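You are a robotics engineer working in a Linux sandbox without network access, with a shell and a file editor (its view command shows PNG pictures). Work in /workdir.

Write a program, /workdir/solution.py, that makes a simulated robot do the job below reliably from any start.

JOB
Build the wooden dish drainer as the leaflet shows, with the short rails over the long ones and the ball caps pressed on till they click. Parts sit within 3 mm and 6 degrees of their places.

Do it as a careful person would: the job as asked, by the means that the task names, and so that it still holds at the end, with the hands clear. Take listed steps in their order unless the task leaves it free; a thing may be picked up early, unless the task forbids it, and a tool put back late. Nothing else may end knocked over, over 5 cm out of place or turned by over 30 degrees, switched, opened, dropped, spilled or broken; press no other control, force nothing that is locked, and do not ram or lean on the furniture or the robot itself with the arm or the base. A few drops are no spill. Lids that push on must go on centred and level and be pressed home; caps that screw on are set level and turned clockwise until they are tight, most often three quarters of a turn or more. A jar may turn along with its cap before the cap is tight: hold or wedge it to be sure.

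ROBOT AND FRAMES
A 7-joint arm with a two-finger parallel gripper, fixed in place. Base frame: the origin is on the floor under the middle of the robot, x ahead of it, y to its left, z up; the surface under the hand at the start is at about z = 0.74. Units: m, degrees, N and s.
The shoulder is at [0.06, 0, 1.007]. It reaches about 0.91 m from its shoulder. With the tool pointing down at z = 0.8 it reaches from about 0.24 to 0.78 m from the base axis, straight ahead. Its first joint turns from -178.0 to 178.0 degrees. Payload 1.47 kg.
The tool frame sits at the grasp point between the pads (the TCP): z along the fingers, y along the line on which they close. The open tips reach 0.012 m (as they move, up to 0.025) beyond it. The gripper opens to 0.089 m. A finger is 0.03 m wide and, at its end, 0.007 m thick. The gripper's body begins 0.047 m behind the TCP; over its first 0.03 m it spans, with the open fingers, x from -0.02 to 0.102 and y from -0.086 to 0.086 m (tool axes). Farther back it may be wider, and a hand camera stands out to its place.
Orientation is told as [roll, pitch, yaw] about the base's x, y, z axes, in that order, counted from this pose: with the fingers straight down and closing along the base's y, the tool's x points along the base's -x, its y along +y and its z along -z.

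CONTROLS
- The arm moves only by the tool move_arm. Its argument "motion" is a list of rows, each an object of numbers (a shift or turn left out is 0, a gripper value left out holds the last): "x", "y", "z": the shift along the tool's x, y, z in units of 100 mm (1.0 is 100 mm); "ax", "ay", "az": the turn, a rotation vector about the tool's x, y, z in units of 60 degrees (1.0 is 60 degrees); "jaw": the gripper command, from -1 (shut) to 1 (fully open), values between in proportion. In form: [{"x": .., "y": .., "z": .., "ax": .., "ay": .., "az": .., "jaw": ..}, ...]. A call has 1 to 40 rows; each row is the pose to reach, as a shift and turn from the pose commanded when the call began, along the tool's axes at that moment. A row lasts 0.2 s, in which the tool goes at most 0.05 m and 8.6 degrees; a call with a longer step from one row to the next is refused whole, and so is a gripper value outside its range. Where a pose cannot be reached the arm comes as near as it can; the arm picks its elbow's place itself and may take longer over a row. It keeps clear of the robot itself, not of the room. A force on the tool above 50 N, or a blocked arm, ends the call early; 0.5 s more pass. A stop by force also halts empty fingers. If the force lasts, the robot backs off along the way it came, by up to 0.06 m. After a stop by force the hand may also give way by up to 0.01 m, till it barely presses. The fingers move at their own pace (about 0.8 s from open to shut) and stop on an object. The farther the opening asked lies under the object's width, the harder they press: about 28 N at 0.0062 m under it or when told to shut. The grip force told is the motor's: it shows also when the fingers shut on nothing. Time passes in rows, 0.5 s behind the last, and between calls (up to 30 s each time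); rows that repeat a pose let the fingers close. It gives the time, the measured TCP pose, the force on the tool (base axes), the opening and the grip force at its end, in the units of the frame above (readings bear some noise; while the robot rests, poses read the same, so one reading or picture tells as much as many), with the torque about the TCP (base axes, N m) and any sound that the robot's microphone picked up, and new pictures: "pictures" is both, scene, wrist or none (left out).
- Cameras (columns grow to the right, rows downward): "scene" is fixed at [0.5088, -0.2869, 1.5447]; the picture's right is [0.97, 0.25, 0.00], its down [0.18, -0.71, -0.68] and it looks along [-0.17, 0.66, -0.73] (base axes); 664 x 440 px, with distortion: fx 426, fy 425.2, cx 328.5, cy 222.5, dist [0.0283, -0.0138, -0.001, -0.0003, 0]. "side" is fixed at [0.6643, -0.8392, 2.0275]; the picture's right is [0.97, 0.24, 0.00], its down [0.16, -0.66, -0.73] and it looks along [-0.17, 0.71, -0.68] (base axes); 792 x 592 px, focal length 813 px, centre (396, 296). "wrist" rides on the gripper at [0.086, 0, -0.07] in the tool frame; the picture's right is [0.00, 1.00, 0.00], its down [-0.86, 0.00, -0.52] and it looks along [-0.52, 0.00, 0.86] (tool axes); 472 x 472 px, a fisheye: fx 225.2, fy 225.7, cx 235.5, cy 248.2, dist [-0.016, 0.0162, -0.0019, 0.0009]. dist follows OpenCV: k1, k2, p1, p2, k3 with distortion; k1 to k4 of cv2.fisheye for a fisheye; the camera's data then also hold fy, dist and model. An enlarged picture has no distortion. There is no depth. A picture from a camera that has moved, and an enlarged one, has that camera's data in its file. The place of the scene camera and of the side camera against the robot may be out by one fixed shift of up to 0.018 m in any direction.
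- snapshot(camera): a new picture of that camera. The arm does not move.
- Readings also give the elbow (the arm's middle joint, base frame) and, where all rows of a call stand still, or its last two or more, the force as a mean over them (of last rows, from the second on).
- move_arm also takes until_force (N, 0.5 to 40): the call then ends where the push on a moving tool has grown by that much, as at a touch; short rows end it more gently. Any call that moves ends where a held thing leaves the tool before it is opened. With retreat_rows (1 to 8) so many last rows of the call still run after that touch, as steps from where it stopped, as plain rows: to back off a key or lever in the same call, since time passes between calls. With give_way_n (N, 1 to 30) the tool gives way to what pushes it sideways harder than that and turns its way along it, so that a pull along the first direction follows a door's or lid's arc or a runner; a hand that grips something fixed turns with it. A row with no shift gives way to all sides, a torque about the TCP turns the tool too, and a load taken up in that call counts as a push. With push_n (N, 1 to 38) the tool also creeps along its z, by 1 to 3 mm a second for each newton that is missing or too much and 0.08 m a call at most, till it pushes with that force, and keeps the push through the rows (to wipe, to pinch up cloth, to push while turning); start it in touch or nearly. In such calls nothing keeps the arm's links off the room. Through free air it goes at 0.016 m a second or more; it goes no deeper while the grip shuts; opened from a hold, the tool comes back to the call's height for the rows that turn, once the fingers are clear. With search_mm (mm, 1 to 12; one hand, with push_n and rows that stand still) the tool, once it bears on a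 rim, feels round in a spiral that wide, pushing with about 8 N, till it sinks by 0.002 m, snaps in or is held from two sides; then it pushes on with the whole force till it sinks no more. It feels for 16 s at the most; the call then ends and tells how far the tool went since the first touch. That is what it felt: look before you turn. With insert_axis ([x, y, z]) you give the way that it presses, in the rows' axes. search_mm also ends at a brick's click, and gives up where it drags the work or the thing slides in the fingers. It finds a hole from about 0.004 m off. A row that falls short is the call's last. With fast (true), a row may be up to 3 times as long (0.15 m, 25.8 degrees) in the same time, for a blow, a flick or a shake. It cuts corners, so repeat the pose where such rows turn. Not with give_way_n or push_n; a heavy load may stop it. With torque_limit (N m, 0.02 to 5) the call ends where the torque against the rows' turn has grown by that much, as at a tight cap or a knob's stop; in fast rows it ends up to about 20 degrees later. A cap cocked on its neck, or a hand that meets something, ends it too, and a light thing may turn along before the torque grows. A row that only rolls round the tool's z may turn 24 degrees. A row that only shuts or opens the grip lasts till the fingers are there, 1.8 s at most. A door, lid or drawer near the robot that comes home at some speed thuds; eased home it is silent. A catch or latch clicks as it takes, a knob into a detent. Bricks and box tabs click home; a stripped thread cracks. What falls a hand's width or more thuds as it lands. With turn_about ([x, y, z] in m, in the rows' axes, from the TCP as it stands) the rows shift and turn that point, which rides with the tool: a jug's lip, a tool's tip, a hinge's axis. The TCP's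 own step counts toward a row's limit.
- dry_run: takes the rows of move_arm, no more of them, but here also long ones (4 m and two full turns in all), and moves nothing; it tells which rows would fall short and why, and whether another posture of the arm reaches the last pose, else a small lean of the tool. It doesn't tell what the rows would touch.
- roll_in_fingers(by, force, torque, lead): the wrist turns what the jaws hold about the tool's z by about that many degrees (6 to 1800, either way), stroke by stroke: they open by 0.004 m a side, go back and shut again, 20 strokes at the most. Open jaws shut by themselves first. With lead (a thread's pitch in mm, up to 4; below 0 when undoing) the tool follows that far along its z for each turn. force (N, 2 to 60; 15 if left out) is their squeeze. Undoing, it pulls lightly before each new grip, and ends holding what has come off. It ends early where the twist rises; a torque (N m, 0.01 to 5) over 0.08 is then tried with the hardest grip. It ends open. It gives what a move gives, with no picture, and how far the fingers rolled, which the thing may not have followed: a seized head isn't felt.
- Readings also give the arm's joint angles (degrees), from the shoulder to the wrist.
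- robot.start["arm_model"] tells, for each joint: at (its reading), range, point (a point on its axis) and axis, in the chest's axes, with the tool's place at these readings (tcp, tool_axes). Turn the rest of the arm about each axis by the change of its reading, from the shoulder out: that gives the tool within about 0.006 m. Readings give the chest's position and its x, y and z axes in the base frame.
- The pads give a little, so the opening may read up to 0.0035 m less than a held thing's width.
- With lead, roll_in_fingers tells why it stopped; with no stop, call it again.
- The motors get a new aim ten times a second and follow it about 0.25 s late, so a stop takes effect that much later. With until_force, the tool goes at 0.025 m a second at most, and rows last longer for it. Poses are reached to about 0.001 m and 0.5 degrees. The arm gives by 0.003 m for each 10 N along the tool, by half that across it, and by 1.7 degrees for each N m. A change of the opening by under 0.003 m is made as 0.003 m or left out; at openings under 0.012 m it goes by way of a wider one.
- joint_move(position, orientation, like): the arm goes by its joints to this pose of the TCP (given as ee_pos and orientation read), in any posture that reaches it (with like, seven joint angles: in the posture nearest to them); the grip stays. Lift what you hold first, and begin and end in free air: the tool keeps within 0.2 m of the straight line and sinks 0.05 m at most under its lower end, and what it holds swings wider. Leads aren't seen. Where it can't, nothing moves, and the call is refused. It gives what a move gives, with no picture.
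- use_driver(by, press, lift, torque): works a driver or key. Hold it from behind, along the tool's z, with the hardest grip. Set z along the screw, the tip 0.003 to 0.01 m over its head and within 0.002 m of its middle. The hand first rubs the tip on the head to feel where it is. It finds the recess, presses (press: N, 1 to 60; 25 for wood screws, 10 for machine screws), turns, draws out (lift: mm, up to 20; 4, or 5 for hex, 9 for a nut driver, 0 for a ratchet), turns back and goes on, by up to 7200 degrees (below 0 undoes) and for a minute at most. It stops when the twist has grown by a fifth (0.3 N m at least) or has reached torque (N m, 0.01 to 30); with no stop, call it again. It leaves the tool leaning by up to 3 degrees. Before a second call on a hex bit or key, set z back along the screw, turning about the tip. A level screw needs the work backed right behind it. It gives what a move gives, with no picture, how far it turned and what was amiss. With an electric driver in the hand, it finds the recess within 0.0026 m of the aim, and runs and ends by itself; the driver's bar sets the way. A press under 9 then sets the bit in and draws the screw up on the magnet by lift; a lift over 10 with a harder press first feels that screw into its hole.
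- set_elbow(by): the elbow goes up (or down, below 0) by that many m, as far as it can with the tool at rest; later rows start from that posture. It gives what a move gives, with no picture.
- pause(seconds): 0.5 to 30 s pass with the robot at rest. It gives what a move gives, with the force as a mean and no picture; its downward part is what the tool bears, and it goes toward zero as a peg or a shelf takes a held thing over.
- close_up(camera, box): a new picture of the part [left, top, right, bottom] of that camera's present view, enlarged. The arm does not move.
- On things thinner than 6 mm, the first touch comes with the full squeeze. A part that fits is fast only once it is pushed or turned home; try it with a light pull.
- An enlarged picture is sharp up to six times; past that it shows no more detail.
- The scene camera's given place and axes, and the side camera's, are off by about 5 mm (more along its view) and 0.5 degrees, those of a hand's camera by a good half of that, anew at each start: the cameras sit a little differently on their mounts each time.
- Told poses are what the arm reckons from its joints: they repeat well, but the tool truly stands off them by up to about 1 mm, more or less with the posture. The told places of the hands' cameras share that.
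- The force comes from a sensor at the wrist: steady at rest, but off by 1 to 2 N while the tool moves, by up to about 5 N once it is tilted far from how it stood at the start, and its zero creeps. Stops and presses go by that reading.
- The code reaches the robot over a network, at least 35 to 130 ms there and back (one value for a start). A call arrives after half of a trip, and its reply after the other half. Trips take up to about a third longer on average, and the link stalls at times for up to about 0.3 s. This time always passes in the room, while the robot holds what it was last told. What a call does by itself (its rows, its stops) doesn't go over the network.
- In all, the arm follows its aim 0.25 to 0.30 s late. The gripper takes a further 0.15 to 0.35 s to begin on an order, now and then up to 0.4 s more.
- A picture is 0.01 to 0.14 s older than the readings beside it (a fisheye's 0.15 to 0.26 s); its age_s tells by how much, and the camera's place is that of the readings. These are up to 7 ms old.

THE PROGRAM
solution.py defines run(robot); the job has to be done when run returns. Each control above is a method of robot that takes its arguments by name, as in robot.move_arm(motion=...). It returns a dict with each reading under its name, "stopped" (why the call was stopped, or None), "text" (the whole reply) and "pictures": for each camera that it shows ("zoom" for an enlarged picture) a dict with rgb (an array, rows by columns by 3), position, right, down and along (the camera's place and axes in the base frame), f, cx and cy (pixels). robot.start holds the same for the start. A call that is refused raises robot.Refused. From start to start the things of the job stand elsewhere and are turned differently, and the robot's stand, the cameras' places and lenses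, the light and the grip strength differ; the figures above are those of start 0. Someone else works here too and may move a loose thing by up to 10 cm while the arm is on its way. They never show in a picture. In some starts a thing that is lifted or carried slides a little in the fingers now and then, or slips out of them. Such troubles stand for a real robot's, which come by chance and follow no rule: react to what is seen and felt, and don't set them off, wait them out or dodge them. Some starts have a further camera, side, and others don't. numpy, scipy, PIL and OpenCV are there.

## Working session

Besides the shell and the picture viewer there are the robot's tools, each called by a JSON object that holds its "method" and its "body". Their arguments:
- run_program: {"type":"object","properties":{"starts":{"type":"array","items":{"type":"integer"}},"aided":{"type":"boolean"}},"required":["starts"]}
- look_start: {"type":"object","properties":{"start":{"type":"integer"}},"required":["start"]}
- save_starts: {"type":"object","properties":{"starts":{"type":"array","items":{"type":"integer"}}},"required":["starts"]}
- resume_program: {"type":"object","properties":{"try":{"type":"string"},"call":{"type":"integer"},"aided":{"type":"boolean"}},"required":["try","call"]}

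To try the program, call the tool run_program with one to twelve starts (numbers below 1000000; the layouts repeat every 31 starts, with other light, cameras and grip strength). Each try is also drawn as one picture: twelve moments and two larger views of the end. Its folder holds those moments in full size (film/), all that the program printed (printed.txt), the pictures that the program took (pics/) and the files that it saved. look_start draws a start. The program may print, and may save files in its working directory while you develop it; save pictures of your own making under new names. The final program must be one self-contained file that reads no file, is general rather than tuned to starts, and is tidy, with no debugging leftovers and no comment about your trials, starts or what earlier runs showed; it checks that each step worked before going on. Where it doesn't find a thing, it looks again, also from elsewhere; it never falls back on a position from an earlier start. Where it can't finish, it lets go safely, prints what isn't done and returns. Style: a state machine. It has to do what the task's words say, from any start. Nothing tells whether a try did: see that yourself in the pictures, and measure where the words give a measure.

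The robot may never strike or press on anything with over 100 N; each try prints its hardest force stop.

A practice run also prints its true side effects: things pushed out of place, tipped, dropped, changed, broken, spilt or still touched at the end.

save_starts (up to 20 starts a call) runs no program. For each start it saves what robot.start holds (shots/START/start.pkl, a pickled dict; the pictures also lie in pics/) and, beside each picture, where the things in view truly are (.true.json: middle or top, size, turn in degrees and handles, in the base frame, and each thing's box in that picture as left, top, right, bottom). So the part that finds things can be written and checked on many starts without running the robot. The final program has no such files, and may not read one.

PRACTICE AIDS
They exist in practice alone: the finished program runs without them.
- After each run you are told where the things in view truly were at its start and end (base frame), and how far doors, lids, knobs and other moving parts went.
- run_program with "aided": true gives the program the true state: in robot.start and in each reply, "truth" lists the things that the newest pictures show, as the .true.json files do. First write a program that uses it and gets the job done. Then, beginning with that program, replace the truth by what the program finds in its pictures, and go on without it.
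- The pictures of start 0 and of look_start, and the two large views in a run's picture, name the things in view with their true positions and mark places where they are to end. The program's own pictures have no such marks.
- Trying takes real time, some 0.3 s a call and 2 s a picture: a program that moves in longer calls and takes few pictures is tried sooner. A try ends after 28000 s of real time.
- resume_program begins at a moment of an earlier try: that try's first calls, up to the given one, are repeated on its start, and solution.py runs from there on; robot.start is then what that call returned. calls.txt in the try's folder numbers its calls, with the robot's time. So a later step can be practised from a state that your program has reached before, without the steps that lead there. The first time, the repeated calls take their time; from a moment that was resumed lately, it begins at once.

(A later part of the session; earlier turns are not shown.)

```bash
cd /workdir; wc -l dev/s*.py
```

```text
    11 dev/s0_head.py
    82 dev/s1_geom.py
    89 dev/s2_view.py
   237 dev/s3_edges.py
   193 dev/s4_arm.py
   467 dev/s5_things.py
   308 dev/s6_pilot.py
   363 dev/s7_eyes.py
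   441 dev/s8_job.py
    10 dev/slides.py
    18 dev/st.py
  2219 total
```

```bash
cd /workdir && ls runs/035_start12; grep -n -v '^shift' runs/035_start12/debug.txt | cut -c1-200 | awk '/long rail/{f=1} f' | head -230
```

```text
calls.txt
debug.txt
f001.jpg
f002.jpg
f003.jpg
f004.jpg
f005.jpg
f006.jpg
f007.jpg
f008.jpg
f009.jpg
f010.jpg
f011.jpg
f012.jpg
f013.jpg
f014.jpg
f015.jpg
f016.jpg
f017.jpg
f018.jpg
f019.jpg
f020.jpg
f021.jpg
f022.jpg
f023.jpg
f024.jpg
f025.jpg
f026.jpg
f027.jpg
f028.jpg
f029.jpg
f030.jpg
f031.jpg
f032.jpg
f033.jpg
f034.jpg
f035.jpg
f036.jpg
f037.jpg
f038.jpg
f039.jpg
f040.jpg
f041.jpg
f042.jpg
f043.jpg
f044.jpg
f045.jpg
f046.jpg
f047.jpg
f048.jpg
f049.jpg
f050.jpg
film
film.png
fits.pkl
pics
printed.txt
solution.py
states.txt
218:== approach long rail 356.5 [ 67.4   9.6 -27.4 123.6 -20.5  40.7  79. ]
220:approach long rail [0.1875 0.608  0.762 ] [ 0.04 -0.01  0.    0.    0.    0.11] 265 0.8953
221:   pic 21 tilt 0.0 
222:== pick long rail 363.3 [76.3 38.4  2.4 88.3 -1.9 53.2 30.3]
223:down None [-0.3413  0.2031 -0.3181] [ 0.1  0.5 -0.1]
224:shut 0.0241 [0.09 0.28 0.25]
225:== set_down long rail 370.2 [76.2 38.4  2.6 87.6 -2.2 54.3 30.6]
226:rest stopped in row 10: t [-0.07 -0.05  1.48] [-0.3  0.4 -0.3]
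227:== study long rail 382.4 [ 32.   34.2 -12.7  94.9   9.3  52.2  -4.3]
228:measure 0.7273 [(0.73, 1), (0.73, 1), (0.56, 0), (0.56, 0), (0.51, 0), (0.5, 1), (0.5, 0)] [0.04 0.03 0.03 0.2  0.02 0.01]
229:study long rail [0.6151 0.2197 0.768 ] [-0.51 -0.21  0.42 -0.09 -0.01  0.23] 646 0.7186
230:   pic 22 tilt 1.1 
231:== choose long rail 394.7 [  13.1   13.3    3.7  113.2  -10.5   45.6 -134.3]
232:   state at call 236 seated 10
233:== approach long rail 394.7 [  13.1   13.3    3.7  113.2  -10.5   45.6 -134.3]
235:approach long rail [0.6149 0.2194 0.768 ] [-0.21 -0.29  0.    0.    0.    0.03] 245 0.8277
236:   pic 23 tilt 1.1 
237:== pick long rail 409.6 [ 31.6  33.  -11.9  96.6   8.4  50.3  -4. ]
238:down None [0.6119 0.1243 0.2727] [-0.1  0.1  0.4]
239:shut 0.0241 [-0.14  0.2   0.16]
240:== set_down long rail 416.4 [ 31.4  33.  -11.7  96.6   8.2  50.1  -3.4]
241:rest stopped in row 10: t [-0.018   0.1903  0.3819] [0.  0.3 0.4]
242:== study long rail 424.8 [ 27.1  40.3 -15.   85.4  11.7  55.8   9.1]
243:measure 0.8607 [(0.86, 0), (0.86, 0), (0.82, 0), (0.82, 0), (0.5, 2), (0.49, 2), (0.48, 2)] [0.05 0.02 0.03 0.19 0.02 0.01]
244:study long rail [0.6642 0.17   0.7668] [ 0.26  0.61  0.17 -0.02 -0.03 -0.01] 726 0.8049
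245:   pic 24 tilt 0.1 
246:== choose long rail 438.2 [ 48.1   6.3 -22.2 133.4 -38.4  32.5  89.5]
247:   state at call 261 seated 10
248:== approach long rail 438.2 [ 48.1   6.3 -22.2 133.4 -38.4  32.5  89.5]
250:approach long rail [0.6641 0.17   0.7668] [-0.07  0.07  0.    0.    0.    0.03] 234 0.7905
251:   pic 25 tilt 0.1 
252:== pick long rail 451.4 [ 24.8  40.1 -11.8  85.3   9.   55.6  10.6]
253:down None [-0.1412  0.1764 -0.1364] [-0.2  0.4  0. ]
254:shut 0.0241 [-0.14  0.42  0.1 ]
255:== set_down long rail 458.3 [ 24.6  39.8 -11.6  85.3   8.7  56.   10.7]
256:rest stopped in row 10: t [ 0.082   0.3903 -0.1181] [-0.2  0.4  0.4]
257:== study long rail 466.1 [ 24.4  40.1 -11.3  85.1   8.6  55.8  10.8]
258:measure 0.7881 [(0.79, 0), (0.79, 0), (0.76, 0), (0.76, 0), (0.52, 7), (0.52, 7), (0.5, 1)] [0.04 0.03 0.04 0.2  0.02 0.01]
259:study long rail [0.6651 0.1703 0.767 ] [-0.11  0.17  0.55  0.41  0.16  0.09] 560 0.6957
260:   pic 26 tilt 0.4 
261:== choose long rail 477.6 [   0.3   20.    12.5  102.9   -7.4   55.4 -134.6]
262:   state at call 286 seated 10
263:== approach long rail 477.6 [   0.3   20.    12.5  102.9   -7.4   55.4 -134.6]
265:approach long rail [0.6648 0.17   0.767 ] [-0.22 -0.32  0.    0.    0.    0.05] 230 0.777
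266:   pic 27 tilt 0.1 
267:== pick long rail 493.3 [ 24.   40.  -10.9  85.2   8.4  55.5  10.9]
268:down None [ 0.2976  0.1565 -0.1109] [-0.3  0.6 -0.3]
269:shut 0.0241 [-0.26  0.46 -0.41]
270:== set_down long rail 500.2 [ 23.9  39.6 -10.7  85.4   8.2  55.6  10.9]
271:rest stopped in row 9: th [0.43 0.35 2.48] [ 0.1  0.3 -0.8]
272:== study long rail 508.4 [27.8 33.4 -7.5 95.4  5.4 51.4 -1.7]
273:measure 0.7052 [(0.71, 1), (0.71, 1), (0.63, 0), (0.62, 0), (0.53, 1), (0.53, 1), (0.51, 1)] [0.04 0.02 0.03 0.17 0.02 0.01]
274:study long rail [0.6156 0.2197 0.7681] [-0.04 -0.05  0.98  0.08  0.05  0.11] 578 0.7049
275:   pic 28 tilt 1.2 
276:== choose long rail 524.5 [ 41.4  19.6 -24.8 106.7  17.6  52.1 117.5]
277:   state at call 310 seated 10
278:== approach long rail 524.5 [ 41.4  19.6 -24.8 106.7  17.6  52.1 117.5]
280:approach long rail [0.6155 0.2196 0.7681] [-0.07 -0.12  0.    0.    0.    0.05] 234 0.78
281:   pic 29 tilt 1.2 
282:== pick long rail 539.6 [24.3 37.9 -3.5 87.8  2.8 53.3  0.1]
283:down None [0.5437 0.4195 0.3781] [-0.2  0.3 -0.5]
284:shut 0.0241 [-0.2   0.55 -0.4 ]
285:== set_down long rail 546.3 [24.1 37.8 -3.4 87.6  2.6 53.4  0.2]
286:rest stopped in row 25: t [-0.0828 -0.9005  0.5819] [-0.1  0.4  0.4]
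287:== study long rail 559.4 [ 36.5  25.7   4.9 103.2  -2.9  51.2   2.7]
288:board [-0.5014 -0.3058  0.    ] 0.1546 340 0.7745
289:measure 0.7263 [(0.73, 0), (0.73, 0), (0.51, 4), (0.51, 4), (0.5, 1), (0.5, 1), (0.43, 3)] [0.05 0.03 0.04 0.24 0.02 0.01]
290:study long rail [0.4655 0.3498 0.7639] [ 0.66 -0.32  0.42 -0.65  0.36  0.26] 531 0.6014
291:   pic 30 tilt 0.7 
292:== choose long rail 572.2 [ 37.5   9.3  -0.1 116.2   1.6  54.2 109.3]
293:   state at call 335 seated 10
294:== approach long rail 572.2 [ 37.5   9.3  -0.1 116.2   1.6  54.2 109.3]
296:approach long rail [0.4652 0.3499 0.7639] [-0.27  0.09  0.    0.    0.    0.  ] 173 0.5786
297:   pic 31 tilt 0.1 
298:== pick long rail 587.1 [ 30.8  23.5  11.3 101.5  -5.2  55.6   4.3]
299:down None [-0.0841 -0.0879 -0.7717] [ 0.   0.7 -0.1]
300:shut 0.0241 [-0.11  0.73  0.13]
301:== set_down long rail 597.1 [ 30.7  25.   11.4 103.1  -5.9  52.4   4.3]
302:rest stopped in row 40: t [ 0.6399  0.2786 -0.4181] [-0.6  0.6  0.2]
303:== study long rail 613.7 [ 40.   20.1   4.3 108.8  -2.1  51.   65.5]
304:board [-0.1237 -0.3291  0.    ] 0.1146 382 0.7235
305:measure 0.6121 [(0.61, 0), (0.61, 0), (0.49, 0), (0.49, 0), (0.36, 7), (0.36, 7), (0.36, 6)] [0.05 0.03 0.04 0.25 0.02 0.01]
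306:study long rail [0.4234 0.3868 0.7636] [ 0.25 -0.28  0.55 -0.6  -0.07  0.07] 516 0.5904
307:   pic 32 tilt 0.6 
308:== choose long rail 629.8 [ 38.6  17.8  16.2 106.6 -20.   55.8 -88.7]
309:   state at call 360 seated 10
310:== approach long rail 629.8 [ 38.6  17.8  16.2 106.6 -20.   55.8 -88.7]
312:approach long rail [0.4235 0.3865 0.7636] [ 0.11 -0.31  0.    0.    0.    0.05] 189 0.63
313:   pic 33 tilt 0.1 
314:== pick long rail 646.6 [ 48.8  20.3  -5.4 108.3   2.4  51.6  62.5]
315:down None [-0.0539 -0.4327 -0.2885] [-0.1  0.7  0.4]
316:shut 0.0241 [-0.12  0.52  0.08]
317:== set_down long rail 656.7 [ 48.2  17.4  -4.8 105.6   1.7  57.1  62.9]
318:rest stopped in row 40: t [ 0.635   0.7722 -0.7181] [0.  0.8 0.7]
319:== study long rail 672.9 [ 51.   42.9  -9.1  68.5   6.8  69.  102.2]
320:board [0.5163 0.1687 0.    ] 0.0646 292 0.6021
321:measure 0.6426 [(0.64, 0), (0.64, 0), (0.6, 0), (0.6, 0), (0.57, 0), (0.57, 0), (0.57, 1)] [0.04 0.03 0.04 0.28 0.02 0.01]
322:study long rail [0.5111 0.4958 0.764 ] [ 0.46  0.21  0.82 -0.57 -0.06  0.02] 522 0.5912
323:   pic 34 tilt 0.6 
324:== choose long rail 691.1 [49.2 43.4 -0.9 66.2 -0.1 65.1  8.8]
325:   state at call 385 seated 10
326:== approach long rail 691.1 [49.2 43.4 -0.9 66.2 -0.1 65.1  8.8]
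328:approach long rail [0.5114 0.4961 0.764 ] [ 0.32  0.25  0.    0.    0.   -0.03] 178 0.6096
329:   pic 35 tilt 0.2 
330:== pick long rail 705.3 [ 38.6  43.2  11.1  66.6  -8.2  71.  -70.3]
331:down None [-0.3769  0.0627 -0.1546] [-0.1  0.6 -0.3]
332:shut 0.0241 [0.01 0.61 0.08]
333:== set_down long rail 716.6 [ 38.   43.1  12.   66.2  -8.8  71.6 -70. ]
334:rest stopped in row 40: t [ 0.5672  0.0884 -0.0181] [-0.7  1.1  0.2]
335:== study long rail 731.7 [ 37.   43.3  13.   68.2  -9.4  69.4 -70.3]
336:board [-0.1245  0.2392  0.    ] -0.0333 344 0.6243
337:measure 0.5965 [(0.6, 0), (0.6, 0), (0.53, 1), (0.52, 0), (0.45, 0), (0.45, 0), (0.42, 0)] [0.04 0.03 0.04 0.31 0.03 0.01]
338:study long rail [0.5108 0.4937 0.7637] [-0.74 -0.21  0.43 -1.28 -0.21  0.23] 564 0.6097
339:   pic 36 tilt 1.3 
340:== choose long rail 743.8 [ 67.8  25.7 -15.1  93.6   5.6  61.8  97.3]
341:   state at call 409 seated 10
342:== approach long rail 743.8 [ 67.8  25.7 -15.1  93.6   5.6  61.8  97.3]
344:approach long rail [0.5106 0.4939 0.7636] [-0.26  0.12  0.    0.    0.    0.01] 226 0.7584
345:   pic 37 tilt 0.1 
346:== pick long rail 755.5 [ 55.2  43.8 -16.3  68.1  12.2  69.8  98.8]
347:down None [-0.2129  0.2257 -0.415 ] [-0.3  1.  -0.3]
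348:shut 0.0241 [-0.27  0.61  0.  ]
349:== set_down long rail 766.5 [ 54.8  43.1 -15.6  67.   11.5  71.4  99.3]
350:rest stopped in row 24: t [-0.324  -0.0894 -0.6181] [0.3 0.7 0.1]
351:== study long rail 780.7 [ 41.6  25.8  -1.  102.9   0.7  51.5   0.5]
352:board [-0.4472 -0.0668  0.    ] -0.0843 286 0.637
353:measure 0.7112 [(0.71, 0), (0.71, 0), (0.59, 0), (0.59, 0), (0.58, 0), (0.58, 0), (0.45, 1)] [0.05 0.03 0.04 0.23 0.02 0.01]
354:study long rail [0.4659 0.3517 0.764 ] [ 0.66 -0.06  0.92  0.04  0.12  0.08] 486 0.5485
355:   pic 38 tilt 0.1 
356:== choose long rail 791.4 [ 47.5  -3.3  -8.1 137.5  13.1  41.1 111.2]
357:   state at call 433 seated 10
358:== approach long rail 791.4 [ 47.5  -3.3  -8.1 137.5  13.1  41.1 111.2]
360:approach long rail [0.4664 0.3521 0.764 ] [ 0.46  0.36  0.    0.    0.   -0.05] 102 0.5152
361:   pic 39 tilt 0.1 
362:== pick long rail 806.8 [ 48.   10.   -6.9 132.1   2.   38.1  -0.3]
363:down None [-0.0919 -0.5683  0.1173] [-0.1  0.6 -0.7]
364:shut 0.0241 [-0.14  0.74 -0.5 ]
365:== set_down long rail 814.3 [ 47.5   5.4  -6.5 130.1   1.   44.7   0.6]
366:rest stopped in row 18: t [-0.0191  0.3086  0.2819] [0.1 0.7 0.2]
367:== study long rail 825.8 [ 36.7  40.3  -0.5  84.5   0.3  55.1 -64.2]
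368:board [ 0.2741 -0.0822  0.    ] 0.0913 374 0.813
369:measure 0.5253 [(0.53, 0), (0.53, 0), (0.49, 0), (0.49, 0), (0.42, 0), (0.42, 0), (0.38, 0)] [0.04 0.03 0.05 0.25 0.03 0.01]
370:study long rail [0.5533 0.4608 0.7636] [-0.47  0.41  0.15  0.27  0.07  0.02] 566 0.6852
371:   pic 40 tilt 0.3 
372:== choose long rail 836.6 [  30.2   31.4   17.    83.9  -12.4   64.  -127.5]
373:   state at call 457 seated 10
374:== approach long rail 836.6 [  30.2   31.4   17.    83.9  -12.4   64.  -127.5]
376:approach long rail [0.5531 0.4605 0.7636] [-0.21 -0.27  0.    0.    0.    0.04] 207 0.7667
377:   pic 41 tilt 0.2 
378:== pick long rail 850.1 [ 35.9  39.5   4.1  76.5  -3.4  64.  -59.7]
379:down None [-0.1487  0.15    0.1711] [-0.2  0.5 -0.2]
380:shut 0.0241 [-0.35  0.77 -0.31]
381:== set_down long rail 859.8 [ 35.4  41.7   4.7  78.5  -4.1  59.8 -59.2]
382:rest stopped in row 18: t [0.0916 0.2127 0.0819] [-0.3  0.7  0.1]
383:== study long rail 869.7 [ 36.2  41.    3.4  78.2  -2.5  60.8 -59.8]
384:board [0.0548 0.0224 0.    ] -0.0029 327 0.7219
385:measure 0.591 [(0.59, 0), (0.59, 0), (0.53, 0), (0.52, 0), (0.42, 0), (0.42, 0), (0.37, 1)] [0.05 0.03 0.04 0.24 0.02 0.01]
386:study long rail [0.5537 0.4602 0.7636] [ 0.26 -0.17  0.42  0.01  0.22 -0.15] 507 0.5716
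387:   pic 42 tilt 0.0 
388:== choose long rail 887.8 [41.8 47.9 -8.5 59.1  7.9 76.  23.8]
389:   state at call 482 seated 10
390:== approach long rail 887.8 [41.8 47.9 -8.5 59.1  7.9 76.  23.8]
392:approach long rail [0.554  0.4602 0.7636] [ 0.26 -0.04  0.    0.    0.    0.04] 200 0.7353
393:   pic 43 tilt 0.0 
394:== pick long rail 901.5 [ 34.8  39.8   5.5  76.1  -3.8  64.4 -59.2]
395:down None [ 0.0796 -0.0735 -0.0416] [-0.4  0.6 -0.2]
396:shut 0.0241 [-0.47  0.88  0.  ]
397:== set_down long rail 911.0 [ 34.4  42.    6.   78.1  -4.6  60.2 -58.8]
398:rest stopped in row 40: t [ 0.6792  0.1501 -0.4181] [-0.5  0.5  0.4]
399:== study long rail 927.8 [ 51.1  10.9  -1.3 124.7   0.3  44.3  29.5]
400:board [-0.0476  0.0389  0.    ] -0.0891 382 0.7655
401:measure 0.7843 [(0.78, 0), (0.78, 0), (0.61, 1), (0.6, 1), (0.46, 1), (0.45, 4), (0.45, 5)] [0.05 0.03 0.04 0.22 0.02 0.01]
402:study long rail [0.4234 0.3855 0.7637] [ 0.83 -0.58  0.35 -0.9   0.08  0.13] 530 0.605
403:   pic 44 tilt 0.9 
404:== choose long rail 938.5 [  28.    -5.2   -1.4  143.    41.4   41.7 -104.1]
405:   state at call 506 seated 10
406:== approach long rail 938.5 [  28.    -5.2   -1.4  143.    41.4   41.7 -104.1]
408:approach long rail [0.4231 0.3859 0.7637] [-0.27  0.24  0.    0.    0.    0.  ] 142 0.6762
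409:   pic 45 tilt 0.1 
410:== pick long rail 952.8 [  40.6    6.7   13.   136.6   -2.5   37.  -144.9]
411:down None [-0.0006 -0.3139 -0.1203] [-0.6  0.5 -0.1]
412:shut 0.0241 [-0.49  0.54 -0.08]
413:== set_down long rail 961.2 [  39.5   -3.2   14.1  131.6    1.1   51.7 -147.4]
414:rest stopped in row 40: t [-0.4246 -0.2009 -0.6181] [-0.4  0.6  0.3]
415:== study long rail 977.4 [ 57.7  25.1  12.7 105.5  -6.9  50.2 -66.2]
416:board [-0.0443  0.1427  0.    ] 0.0789 362 0.6935
417:measure 0.6566 [(0.66, 0), (0.66, 0), (0.43, 7), (0.43, 2), (0.43, 2), (0.42, 7), (0.4, 2)] [0.05 0.03 0.04 0.29 0.02 0.01]
418:study long rail [0.3478 0.4457 0.7639] [-0.62 -0.08  1.24  0.94 -0.01  0.04] 549 0.631
419:   pic 46 tilt 1.0 
420:== choose long rail 987.9 [58.1 43.7 -5.3 61.5  4.6 87.8  4.2]
421:   state at call 530 seated 10
422:== approach long rail 987.9 [58.1 43.7 -5.3 61.5  4.6 87.8  4.2]
424:approach long rail [0.3477 0.4459 0.7639] [-0.15  0.1   0.    0.    0.   -0.13] 124 0.5794
425:   pic 47 tilt 0.2 
426:== pick long rail 1001.0 [ 59.2  27.5  11.2 106.3  -7.2  46.9 -65.9]
427:down None [0.3399 0.4554 0.0749] [-0.9  0.7 -0.2]
428:shut 0.0241 [-0.73  0.46 -0.01]
429:== set_down long rail 1009.4 [ 57.4  20.6  13.4 101.7  -5.5  58.4 -66.8]
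430:rest stopped in row 40: t [ 0.5018  0.3812 -0.2181] [-0.4  0.6  0.2]
431:== study long rail 1028.9 [ 58.1  49.3 -19.5  69.5  16.6  63.6  77.8]
432:board [-0.037 -0.103  0.   ] 0.1251 296 0.6232
433:measure 0.6349 [(0.63, 0), (0.63, 0), (0.55, 1), (0.54, 1), (0.48, 0), (0.48, 0), (0.39, 6)] [0.05 0.04 0.05 0.39 0.03 0.01]
434:study long rail [0.4359 0.5563 0.7638] [ 0.18  0.23  1.21  0.3  -0.22  0.06] 500 0.5862
435:   pic 48 tilt 0.4 
436:== choose long rail 1045.8 [ 54.5  47.1   1.2  57.5  -1.   76.  -29.9]
437:   state at call 554 seated 10
438:== approach long rail 1045.8 [ 54.5  47.1   1.2  57.5  -1.   76.  -29.9]
440:approach long rail [0.4362 0.5565 0.7638] [ 0.25  0.2   0.    0.    0.   -0.01] 175 0.5573
441:   pic 49 tilt 0.2 
442:== pick long rail 1057.9 [ 60.   55.3  11.4  53.1  -9.9  72.6 -69.9]
443:down None [ 0.6027 -0.144  -0.1893] [-0.1  1.   0. ]
444:shut 0.0241 [-0.33  0.51 -0.12]
445:== set_down long rail 1067.6 [ 60.3  54.8  12.2  46.  -10.1  80.2 -70.3]
446:rest stopped in row 40: t [ 0.3046 -0.1447 -0.6181] [-0.3  0.8 -0.1]
447:== study long rail 1087.0 [ 57.3  49.2 -18.1  69.3  15.1  63.8  78.6]
448:board [0.1081 0.2224 0.    ] -0.1425 322 0.6708
449:measure 0.6223 [(0.62, 0), (0.62, 0), (0.59, 0), (0.59, 0), (0.47, 7), (0.47, 7), (0.44, 1)] [0.05 0.03 0.05 0.35 0.03 0.01]
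450:study long rail [0.4366 0.5553 0.7636] [ 0.23  0.64  0.37  0.05  0.1  -0.05] 527 0.6016
451:   pic 50 tilt 0.2 
452:== choose long rail 1101.2 [ 47.7  46.1  11.4  63.7  -7.8  66.8 -10.7]
453:   state at call 580 seated 10
454:== approach long rail 1101.2 [ 47.7  46.1  11.4  63.7  -7.8  66.8 -10.7]
455:== withdraw long rail 1101.2 [ 47.7  46.1  11.4  63.7  -7.8  66.8 -10.7]
456:== report long rail 1114.9 [ 41.3 -42.3   9.1 135.9   8.3  68.3  -7.6]
457:cpu 201.3433 calls 581
```

```bash
cd /workdir && cat dev/s8_job.py
```

```text
# ---------------------------------------------------------------- the job

class Job:
    """The state machine. Each state is a method that returns the next state, or None at the end."""

    SETBACKS_PER_STEP, SHIFTS_PER_STEP, PRESSES_PER_CAP, INSPECTIONS = 24, 14, 3, 3

    def __init__(self, robot):
        self.robot = robot
        self.arm, self.world = Arm(robot), World()
        self.pilot = Pilot(self.arm, self.world)
        self.eyes = Eyes(robot, self.arm, self.world, self.pilot)
        self.seat = self.part = self.hold = self.rest = self.goal = None
        self.setbacks = self.shifts = self.misses = self.jams = self.presses = self.inspections = 0
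        self.is_board_checked = False
        self.last_seen, self.hunts = None, 0
        self.trouble, self.dead_ends, self.flaws = "", [], []

    def run(self):
        state = self.find_board
        while state:
            dbg('==', state.__name__, self.part and self.part.kind.name, self.arm.reply['time_s'], self.arm.joints)
            try:
                state = state()
            except (Setback, self.robot.Refused, ValueError, IndexError, cv2.error) as error:
                dbg('SETBACK', repr(error), '' if isinstance(error, Setback) else traceback.format_exc())
                self.trouble = str(error)
                self.setbacks += 1
                if self.setbacks > self.SETBACKS_PER_STEP + 2:
                    state = self.report
                else:
                    state = self.recover

    # -- getting to know the table

    def find_board(self):
        """Finds the board in the first pictures, or else by looking round, and confirms it from above."""
        arm, board = self.arm, self.world.board
        heading = bearing(arm.pose.p - arm.shoulder)
        if self.setbacks:
            heading = (0, 50, -50, 100, -100)[(self.setbacks - 1) % 5]
            arm.jump(arm.overlook(heading))
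            views = [self.eyes.wide()]
        else:
            views = [View(picture, np.zeros(6)) for picture in self.robot.start["pictures"].values()]
        found = [search_flat([view], BOARD_EDGES, BOARD_TOP, arm.shoulder + 0.3 * level(heading), 0.65,
                             np.arange(0, 360, 3), 0.004)[0] for view in views]
        guess = max(found, key=lambda option: option[0])[1]
        arm.jump(arm.overlook(bearing(guess.p - arm.shoulder), 0.38))
        arm.run([arm.aim] * 2)
        score, fit = self.eyes.find_base(board, [self.eyes.wide()], guess.p, 0.12)
        if score < 0.4:
            raise Setback("the board is not in sight")
        board.pose = fit.pose
        return self.survey

    def survey(self):
        """Calibrates the camera on the board and maps the leaflet, the trays and the loose parts."""
        world, eyes = self.world, self.eyes
        middle = world.board.pose.p
        heading = bearing(middle - self.arm.shoulder)
        views = []
        for side in (0, 38, -38):
            self.pilot.travel(self.arm.overlook(heading + side + 9 * np.sin(2 * self.setbacks)))
            views.append(eyes.wide())
        world.leaflet = search_flat(views, LEAFLET_EDGES, TABLE, middle + 0.22 * level(heading), 0.25,
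                                    heading + np.arange(-150, -29, 3), 0.005, tint=(0, 0, 1))[0][1]
        near = []
        for twist, lean in ((-80, 0), (80, 0), (0, 14)):
            self.pilot.travel(eyes.aimed_at(middle, twist, lean, 0.27))
            near += eyes.look(0.01, world.board.pose([(x, y, 0) for x, y in CORNER_HOLES]))
        eyes.calibrate(views + near)
        dbg('fix', eyes.fix, world.board.pose.p, world.board.pose.yaw)
        if not eyes.track(world.board, near):
            raise Setback("the board has moved")
        for tray in (world.peg_tray, world.rail_tray):
            score, fit = eyes.find_base(tray, views, middle, 0.5)
            if score < 0.3 or fit.share < 0.3:
                raise Setback(f"the {tray.name} is not in sight")
            tray.pose = fit.pose
        world.stock()

        views += near[::2]
        pot = Part(POT, world.peg_tray.pose @ Pose(TRAY_POT), status=ROUGH)
        pot.pose = eyes.search(pot, views[:3], pot.middle, 0.06)[0][1]
        world.parts.append(pot)
        dbg('pot', pot.pose.p, pot.tilt, dbg_truth('pot', pot.middle))
        world.parts += [Part(CAP, CAP.pose_at(ball, Z), status=ROUGH) for ball in eyes.balls(views, middle, 0.55)[:4]]
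        return self.choose

    def choose(self):
        """Takes up the leaflet's next step."""
        if self.part and self.part.seat and self.part.kind is CAP and not self.part.is_pressed:
            return self.press_cap
        seat = next(iter(self.world.empty_seats()), None)
        if seat is None:
            return self.inspect
        if seat is not self.seat:
            self.seat, self.part = seat, None
            self.setbacks = self.shifts = self.misses = self.jams = self.presses = 0
            self.dead_ends, self.pilot.used_spots, self.arm.clicked = [], [], False
        if self.part is None or self.part.seat:
            loose = [part for part in self.world.parts if part.kind is seat.kind and not part.seat]
            if loose:
                self.part = min(loose, key=lambda part: np.linalg.norm(part.middle - self.world.board.pose.p))
            else:
                self.part = Part(seat.kind, self.world.peg_tray.pose)
                self.world.parts.append(self.part)
                self.lose(self.part.pose)
        return {KNOWN: self.approach, ROUGH: self.study, LOST: self.hunt}[self.part.status]

    # -- finding a part

    def lose(self, pose):
        """Notes that the part has to be searched for."""
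        part = self.part
        part.pose, part.status, part.seat = pose, LOST, None
        if self.last_seen is None:
            self.last_seen, self.hunts = at_height(part.middle, TRAY_TOP + 0.02), 0

    def hunt(self):
        """Searches for a part that was dropped or moved: where it was last seen, and by turns all round there."""
        part, eyes = self.part, self.eyes
        centre = self.last_seen + 0.17 * level(137.0 * self.hunts) * (self.hunts > 1 and self.hunts % 4 != 1)
        self.hunts += 1
        views = eyes.circle(centre, 0.26, part, lambda wide: [])
        if part.base and not eyes.track(part.base, views):
            part.base = None
        eyes.track(self.world.board, views)
        found = eyes.candidates(part, views, centre)
        dbg('hunt', centre, [(round(s, 2), p(part.kind.middle).round(3)) for s, p in found[:4]])
        if not found:
            raise Setback(f"a {part.kind.name} cannot be found")

        def promise(option):
            middle = option[1](part.kind.middle)
            return option[0] - 0.15 * sum(np.linalg.norm(middle - point) < 0.03 for point in self.dead_ends)

        part.pose, part.status = max(found, key=promise)[1], ROUGH
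        return self.study

    def study(self):
        """Looks closely at a part from three sides, to learn just how it stands or lies."""
        part, kind, eyes = self.part, self.part.kind, self.eyes
        views = eyes.circle(part.middle, 0.16 if kind is CAP else 0.22, part, lambda wide: eyes.spot(part, wide))
        eyes.track(self.world.board, views)
        pose = eyes.measure(part, views)
        if pose is None:
            self.dead_ends.append(part.middle)
            self.lose(part.pose)
            raise Setback(f"a {kind.name} is not where it was")
        part.pose, part.status, self.last_seen = pose, KNOWN, None
        part.seat = self.world.seat_under(part)
        part.base = self.world.board if part.seat else None
        return self.choose

    # -- handling a part

    def approach(self):
        """Chooses a grasp, goes over it and checks the part's place from there."""
        part, kind = self.part, self.part.kind
        if self.shifts > self.SHIFTS_PER_STEP:
            self.trouble = f"a {kind.name} cannot be brought into a good hold"
            return self.withdraw
        plan = self.pilot.plan(part, self.world.board.pose @ self.seat.pose)
        if plan.hold is None or self.misses >= 3:
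            return self.push
        self.pilot.width, self.rest = plan.width, plan.rest
        dbg('shift' if self.rest else 'hold', plan.cost, self.arm.polar(plan.hold), plan.opening)
        self.misses += 1
        self.pilot.travel(plan.hold, plan.opening)
        views = self.eyes.look(kind.width, *part.ends())
        frame = Pose(part.middle)
        spread = [3, 3, 0, 0, 0, 0 if kind.is_round and part.tilt < 1 else 2]
        fit = self.eyes.fit_part(part, views, spread, (0.005, 0.002, 0.001), frame)
        dbg_fit('approach', part, views, fit)
        if fit.share < 0.3:
            part.status = ROUGH
            raise Setback(f"a {kind.name} is not where it was")
        self.hold, part.pose = fit.pose @ part.pose.inverse() @ plan.hold, fit.pose
        return self.pick

    def push(self):
        """Pushes a part that lies too tight to be taken out into the open."""
        arm, part = self.arm, self.part
        stroke = self.pilot.plan_push(part)
        self.shifts, self.misses, part.status = self.shifts + 1, 0, ROUGH
        if stroke is None:
            raise Setback(f"a {part.kind.name} lies where the hand cannot get at it")
        start, end, shift, is_rolling = stroke
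        dbg('PUSH', is_rolling, part.middle, shift * 1000, arm.polar(start))
        self.pilot.travel(start)
        arm.grip(0)
        if arm.line(start, 0.005, rest=2, until_force=5):
            raise Setback(f"the hand met something on its way to a {part.kind.name}")
        if is_rolling:
            idle = arm.force
            arm.line(start.shifted(-0.008 * Z), 0.002, until_force=2)
            arm.line(arm.aim.shifted(2 * shift), 0.002, push_n=3, insert_axis=(-arm.aim.R[2]).tolist())
            dbg('   pushed', arm.reply['stopped'], (arm.pose.p - end.p) * 1000, arm.force - idle)
            arm.ease(idle)
        else:
            arm.line(end, 0.005, rest=1, until_force=6)
            dbg('   pushed', str(arm.reply['stopped'])[:20], (arm.pose.p - end.p) * 1000, arm.force)
            shift = shift + (arm.pose.p - end.p) * [1, 1, 0]
            arm.line(start, 0.008)
        part.pose, part.base = part.pose.shifted(shift), None
        self.pilot.rise()
        return self.study

    def pick(self):
        arm, part = self.arm, self.part
        part.status = ROUGH
        arm.line(Pose(at_height(self.hold.p, arm.aim.p[2] - 0.005), self.hold.R), 0.005)
        stopped = arm.line(self.hold, 0.005, rest=1, until_force=6)
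        dbg('down', stopped, (arm.pose.p - self.hold.p) * 1000, arm.force)
        if stopped and arm.pose.p[2] - self.hold.p[2] > 0.002:
            raise Setback(f"the hand met something on its way to a {part.kind.name}")
        grip = arm.pose.inverse() @ part.pose
        arm.grip(0)
        dbg('shut', arm.gap, arm.force)
        if not self.pilot.holds():
            arm.grip(max(arm.gap, self.pilot.width) + 0.005)
            raise Setback(f"the fingers missed a {part.kind.name}")
        self.pilot.load, self.pilot.grip = part, grip.shifted(-grip(part.kind.middle)[1] * Y)
        part.base, part.status, self.misses = None, KNOWN, 0
        self.pilot.rise(0.03)
        return self.set_down if self.rest else self.carry

    def set_down(self):
        """Puts the load on a free spot, from where it can be taken in a better way."""
        arm, part = self.arm, self.part
        self.pilot.travel(self.rest)
        self.shifts += 1
        arm.line(self.rest.shifted(-0.006 * Z), 0.003, until_force=3)
        dbg('rest', str(arm.reply['stopped'])[:20], (arm.pose.p - self.rest.p) * 1000, arm.force)
        self.pilot.let_go()
        self.pilot.used_spots.append(part.middle)
        part.status = ROUGH
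        self.pilot.rise()
        return self.study

    def carry(self):
        """Brings the load over its seat. A cap stops a little short of it, so that it does not hide its pin."""
        goal = self.pilot.placing_pose(self.world.board.pose @ self.seat.pose)
        if goal is None:
            self.rest = self.pilot.plan_rest()
            raise Setback(f"a {self.part.kind.name} cannot be brought to its place as it is held")
        dbg('goal', self.arm.polar(goal))
        standoff = 0.025 * Z - 0.018 * level(goal.yaw) if self.part.kind is CAP else 0.012 * Z
        self.pilot.travel(goal.shifted(self.seat.entry * Z + standoff))
        return self.align

    def align(self):
        """Measures the board and the load in the same pictures."""
        arm, part, kind, seat, board = self.arm, self.part, self.part.kind, self.seat, self.world.board
        part.pose, before = arm.pose @ self.pilot.grip, board.pose
        groups = part.ends()
        if kind.is_round:
            groups = [[part.pose.p, (board.pose @ seat.pose)(seat.entry * Z)], [part.pose(kind.height * Z)]]
        views = self.eyes.look(kind.width, *groups)
        is_confirmed, self.is_board_checked = self.is_board_checked, False
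        if not self.eyes.track(board, views) and not is_confirmed:
            return self.check_board
        if before.gap_to(board.pose)[0] > 0.008:
            return self.carry
        self.pilot.grip = arm.pose.inverse() @ self.eyes.fit_load(views).pose
        target = self.eyes.target(seat, views)
        if not self.pilot.is_ready(target):
            return self.carry
        self.goal = self.pilot.aligned(target)
        arm.line(Pose(at_height(self.goal.p, arm.aim.p[2] - 0.002), self.goal.R), 0.005)
        return self.feel_in if kind in (CAP, POT) else self.insert

    def check_board(self):
        """Looks for the board from three sides."""
        board = self.world.board
        if not self.eyes.track(board, self.eyes.circle(board.pose.p, 0.27, None, lambda wide: [])):
            raise Setback("the board is not where it was")
        self.is_board_checked = True
        return self.carry

    def lower(self, aside, force):
        """Lowers the load by feel, a little aside from its goal. Returns what the force read in free air."""
        arm, goal = self.arm, self.goal.shifted(aside)
        arm.line(goal.shifted((self.seat.entry + 0.003) * Z), 0.004, rest=2)
        arm.resync()
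        idle = arm.force
        arm.line(goal.shifted(-0.008 * Z), 0.003, until_force=force)
        dbg('in', str(arm.reply['stopped'])[:20], (arm.pose.p - self.goal.p) * 1000, arm.force - idle)
        return idle

    def height(self):
        """How far the load is above its seat."""
        self.pilot.check_load()
        return self.arm.pose.p[2] - self.goal.p[2]

    def has_entered(self):
        return self.height() < self.seat.entry - self.seat.lead_in

    def insert(self):
        """Lowers the load. If it catches on the rim, it is pressed lightly and left to find its way."""
        arm = self.arm
        idle = self.lower(np.zeros(3), 5)
        if self.height() > 0.003:
            arm.press(9, 8, give_way_n=1.5)
            dbg('PRESS', arm.reply['stopped'], (arm.pose.p - self.goal.p) * 1000, arm.force - idle)
            arm.ease(idle)
        if self.jams and not self.has_entered():
            arm.press(8, 3, search_mm=4)
            dbg('SEARCH', arm.reply['stopped'], (arm.pose.p - self.goal.p) * 1000, arm.force - idle)
            arm.ease(idle)
        return self.release

    def feel_in(self):
        """Tries the load lightly at spots round the one where it sank most.

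        A press would swivel a cap in the fingers, and would not guide the pot. The first spot lies a little inward,
        since the arm yields outward as it bears on something.
        """
        inward, stride = bearing(self.arm.shoulder - self.goal.p), 0.0006 if self.part.kind is CAP else 0.0012
        aside, tries = 0.0004 * level(inward), []
        while len(tries) < 12 and not self.has_entered():
            self.lower(aside, 4)
            tries.append((self.height(), aside))
            aside = min(tries, key=lambda tried: tried[0])[1] + stride * level(inward + 137.5 * len(tries))
        return self.release

    def release(self):
        """Lets go of a part that has gone in, and checks how it sits. A cap is checked by touch, as it is pressed."""
        part, board = self.part, self.world.board
        if not self.has_entered():
            self.jams += 1
            raise Setback(f"a {part.kind.name} does not go in")
        felt_home = abs(self.height()) < 0.0025
        self.pilot.let_go()
        part.pose, part.status = board.pose @ self.seat.pose, ROUGH
        self.pilot.rise()
        part.base = board
        if part.kind is not CAP:
            views = self.eyes.look(0.03, *part.ends())
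            self.eyes.track(board, views)
            shares = [share for share, _ in self.eyes.socketed(part, views, part.middle, 0.005)]
            dbg('seated', part.kind.name, *shares)
            if max(shares, default=0) < 0.35 or not felt_home:
                return self.study
        part.seat, part.status = self.seat, KNOWN
        return self.choose

    def press_cap(self):
        """Presses on a cap with the shut fingers till it clicks. One that has caught on its pin is taken off again."""
        arm, cap = self.arm, self.part
        tool = self.pilot.pressing_pose(cap)
        self.pilot.travel(tool)
        arm.grip(0)
        arm.line(tool.shifted(0.011 * Z), 0.005, rest=2)
        idle = arm.force
        arm.line(tool.shifted(-0.008 * Z), 0.002, until_force=3)
        dbg('touch', (arm.pose.p - tool.p) * 1000, arm.clicked)
        height = arm.pose.p[2] - tool.p[2]
        if height < -0.005:
            self.lose(cap.pose)
            raise Setback("a ball cap is not felt on its post")
        if height > 0.002:
            cap.pose, cap.seat, cap.status = cap.pose.shifted(height * Z), None, ROUGH
            raise Setback("a ball cap has caught on its pin")
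        arm.press(22, 10)
        if not arm.clicked:
            arm.press(34, 10)
        dbg('CLICK', arm.clicked, (arm.pose.p - tool.p) * 1000, arm.force - idle)
        arm.ease(idle)
        self.pilot.rise()
        self.presses += 1
        cap.is_pressed = arm.clicked or self.presses >= self.PRESSES_PER_CAP
        if cap.is_pressed and not arm.clicked:
            self.flaws.append("a ball cap did not click")
        return self.choose

    # -- setbacks and the end

    def recover(self):
        """Gets the hand into free air, finds out whether it still has its load, and takes up the step again."""
        arm, pilot = self.arm, self.pilot
        arm.wait(1.0)
        if pilot.load and not pilot.holds():
            self.lose(arm.pose @ pilot.grip)
            pilot.load = None
            arm.wait(2.0)
        arm.resync()
        pilot.rise()
        if self.setbacks > self.SETBACKS_PER_STEP:
            return self.give_up
        if not self.world.parts:
            return self.find_board
        if pilot.load and self.jams >= 3:
            self.rest, self.jams = pilot.plan_rest(), 1
        if pilot.load:
            return self.set_down if self.rest else self.carry
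        return self.choose

    def inspect(self):
        """Looks the finished drainer over from three sides, and goes back to a peg or pot that is out of place."""
        world = self.world
        self.inspections += 1
        views = self.eyes.circle(world.board.pose(0.05 * Z), 0.27, None, lambda wide: [])
        self.eyes.track(world.board, views)
        astray = [part for part in world.parts if part.seat and self.eyes.is_astray(part, views)]
        unpinned = [part for part in astray if part.kind in (PEG, POT)]
        if unpinned and self.inspections < self.INSPECTIONS:
            for part in unpinned:
                part.seat, part.status = None, ROUGH
            return self.choose
        self.flaws += [f"a {part.kind.name} seems out of place" for part in astray]
        return self.withdraw

    def give_up(self):
        """Sets down what the hand holds."""
        if self.pilot.load:
            self.rest = self.pilot.plan_rest() or self.arm.aim
            self.pilot.travel(self.rest)
            self.arm.line(self.arm.aim.shifted(-0.2 * Z), 0.005, until_force=3)
            self.pilot.let_go()
            self.pilot.rise()
        return self.withdraw

    def withdraw(self):
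        self.pilot.travel(self.arm.overlook(bearing(self.arm.pose.p - self.arm.shoulder), 0.34), FULL_GAP)
        return self.report

    def report(self):
        missing = [seat.kind.name for seat in self.world.empty_seats()]
        if missing:
            counts = ", ".join(f"{missing.count(name)} x {name}" for name in dict.fromkeys(missing))
            self.flaws.append(f"{counts} still to be fitted ({self.trouble})")
        print(f"Not done: {'; '.join(self.flaws)}." if self.flaws else "The dish drainer is built.")


def run(robot):
    Job(robot).run()
```

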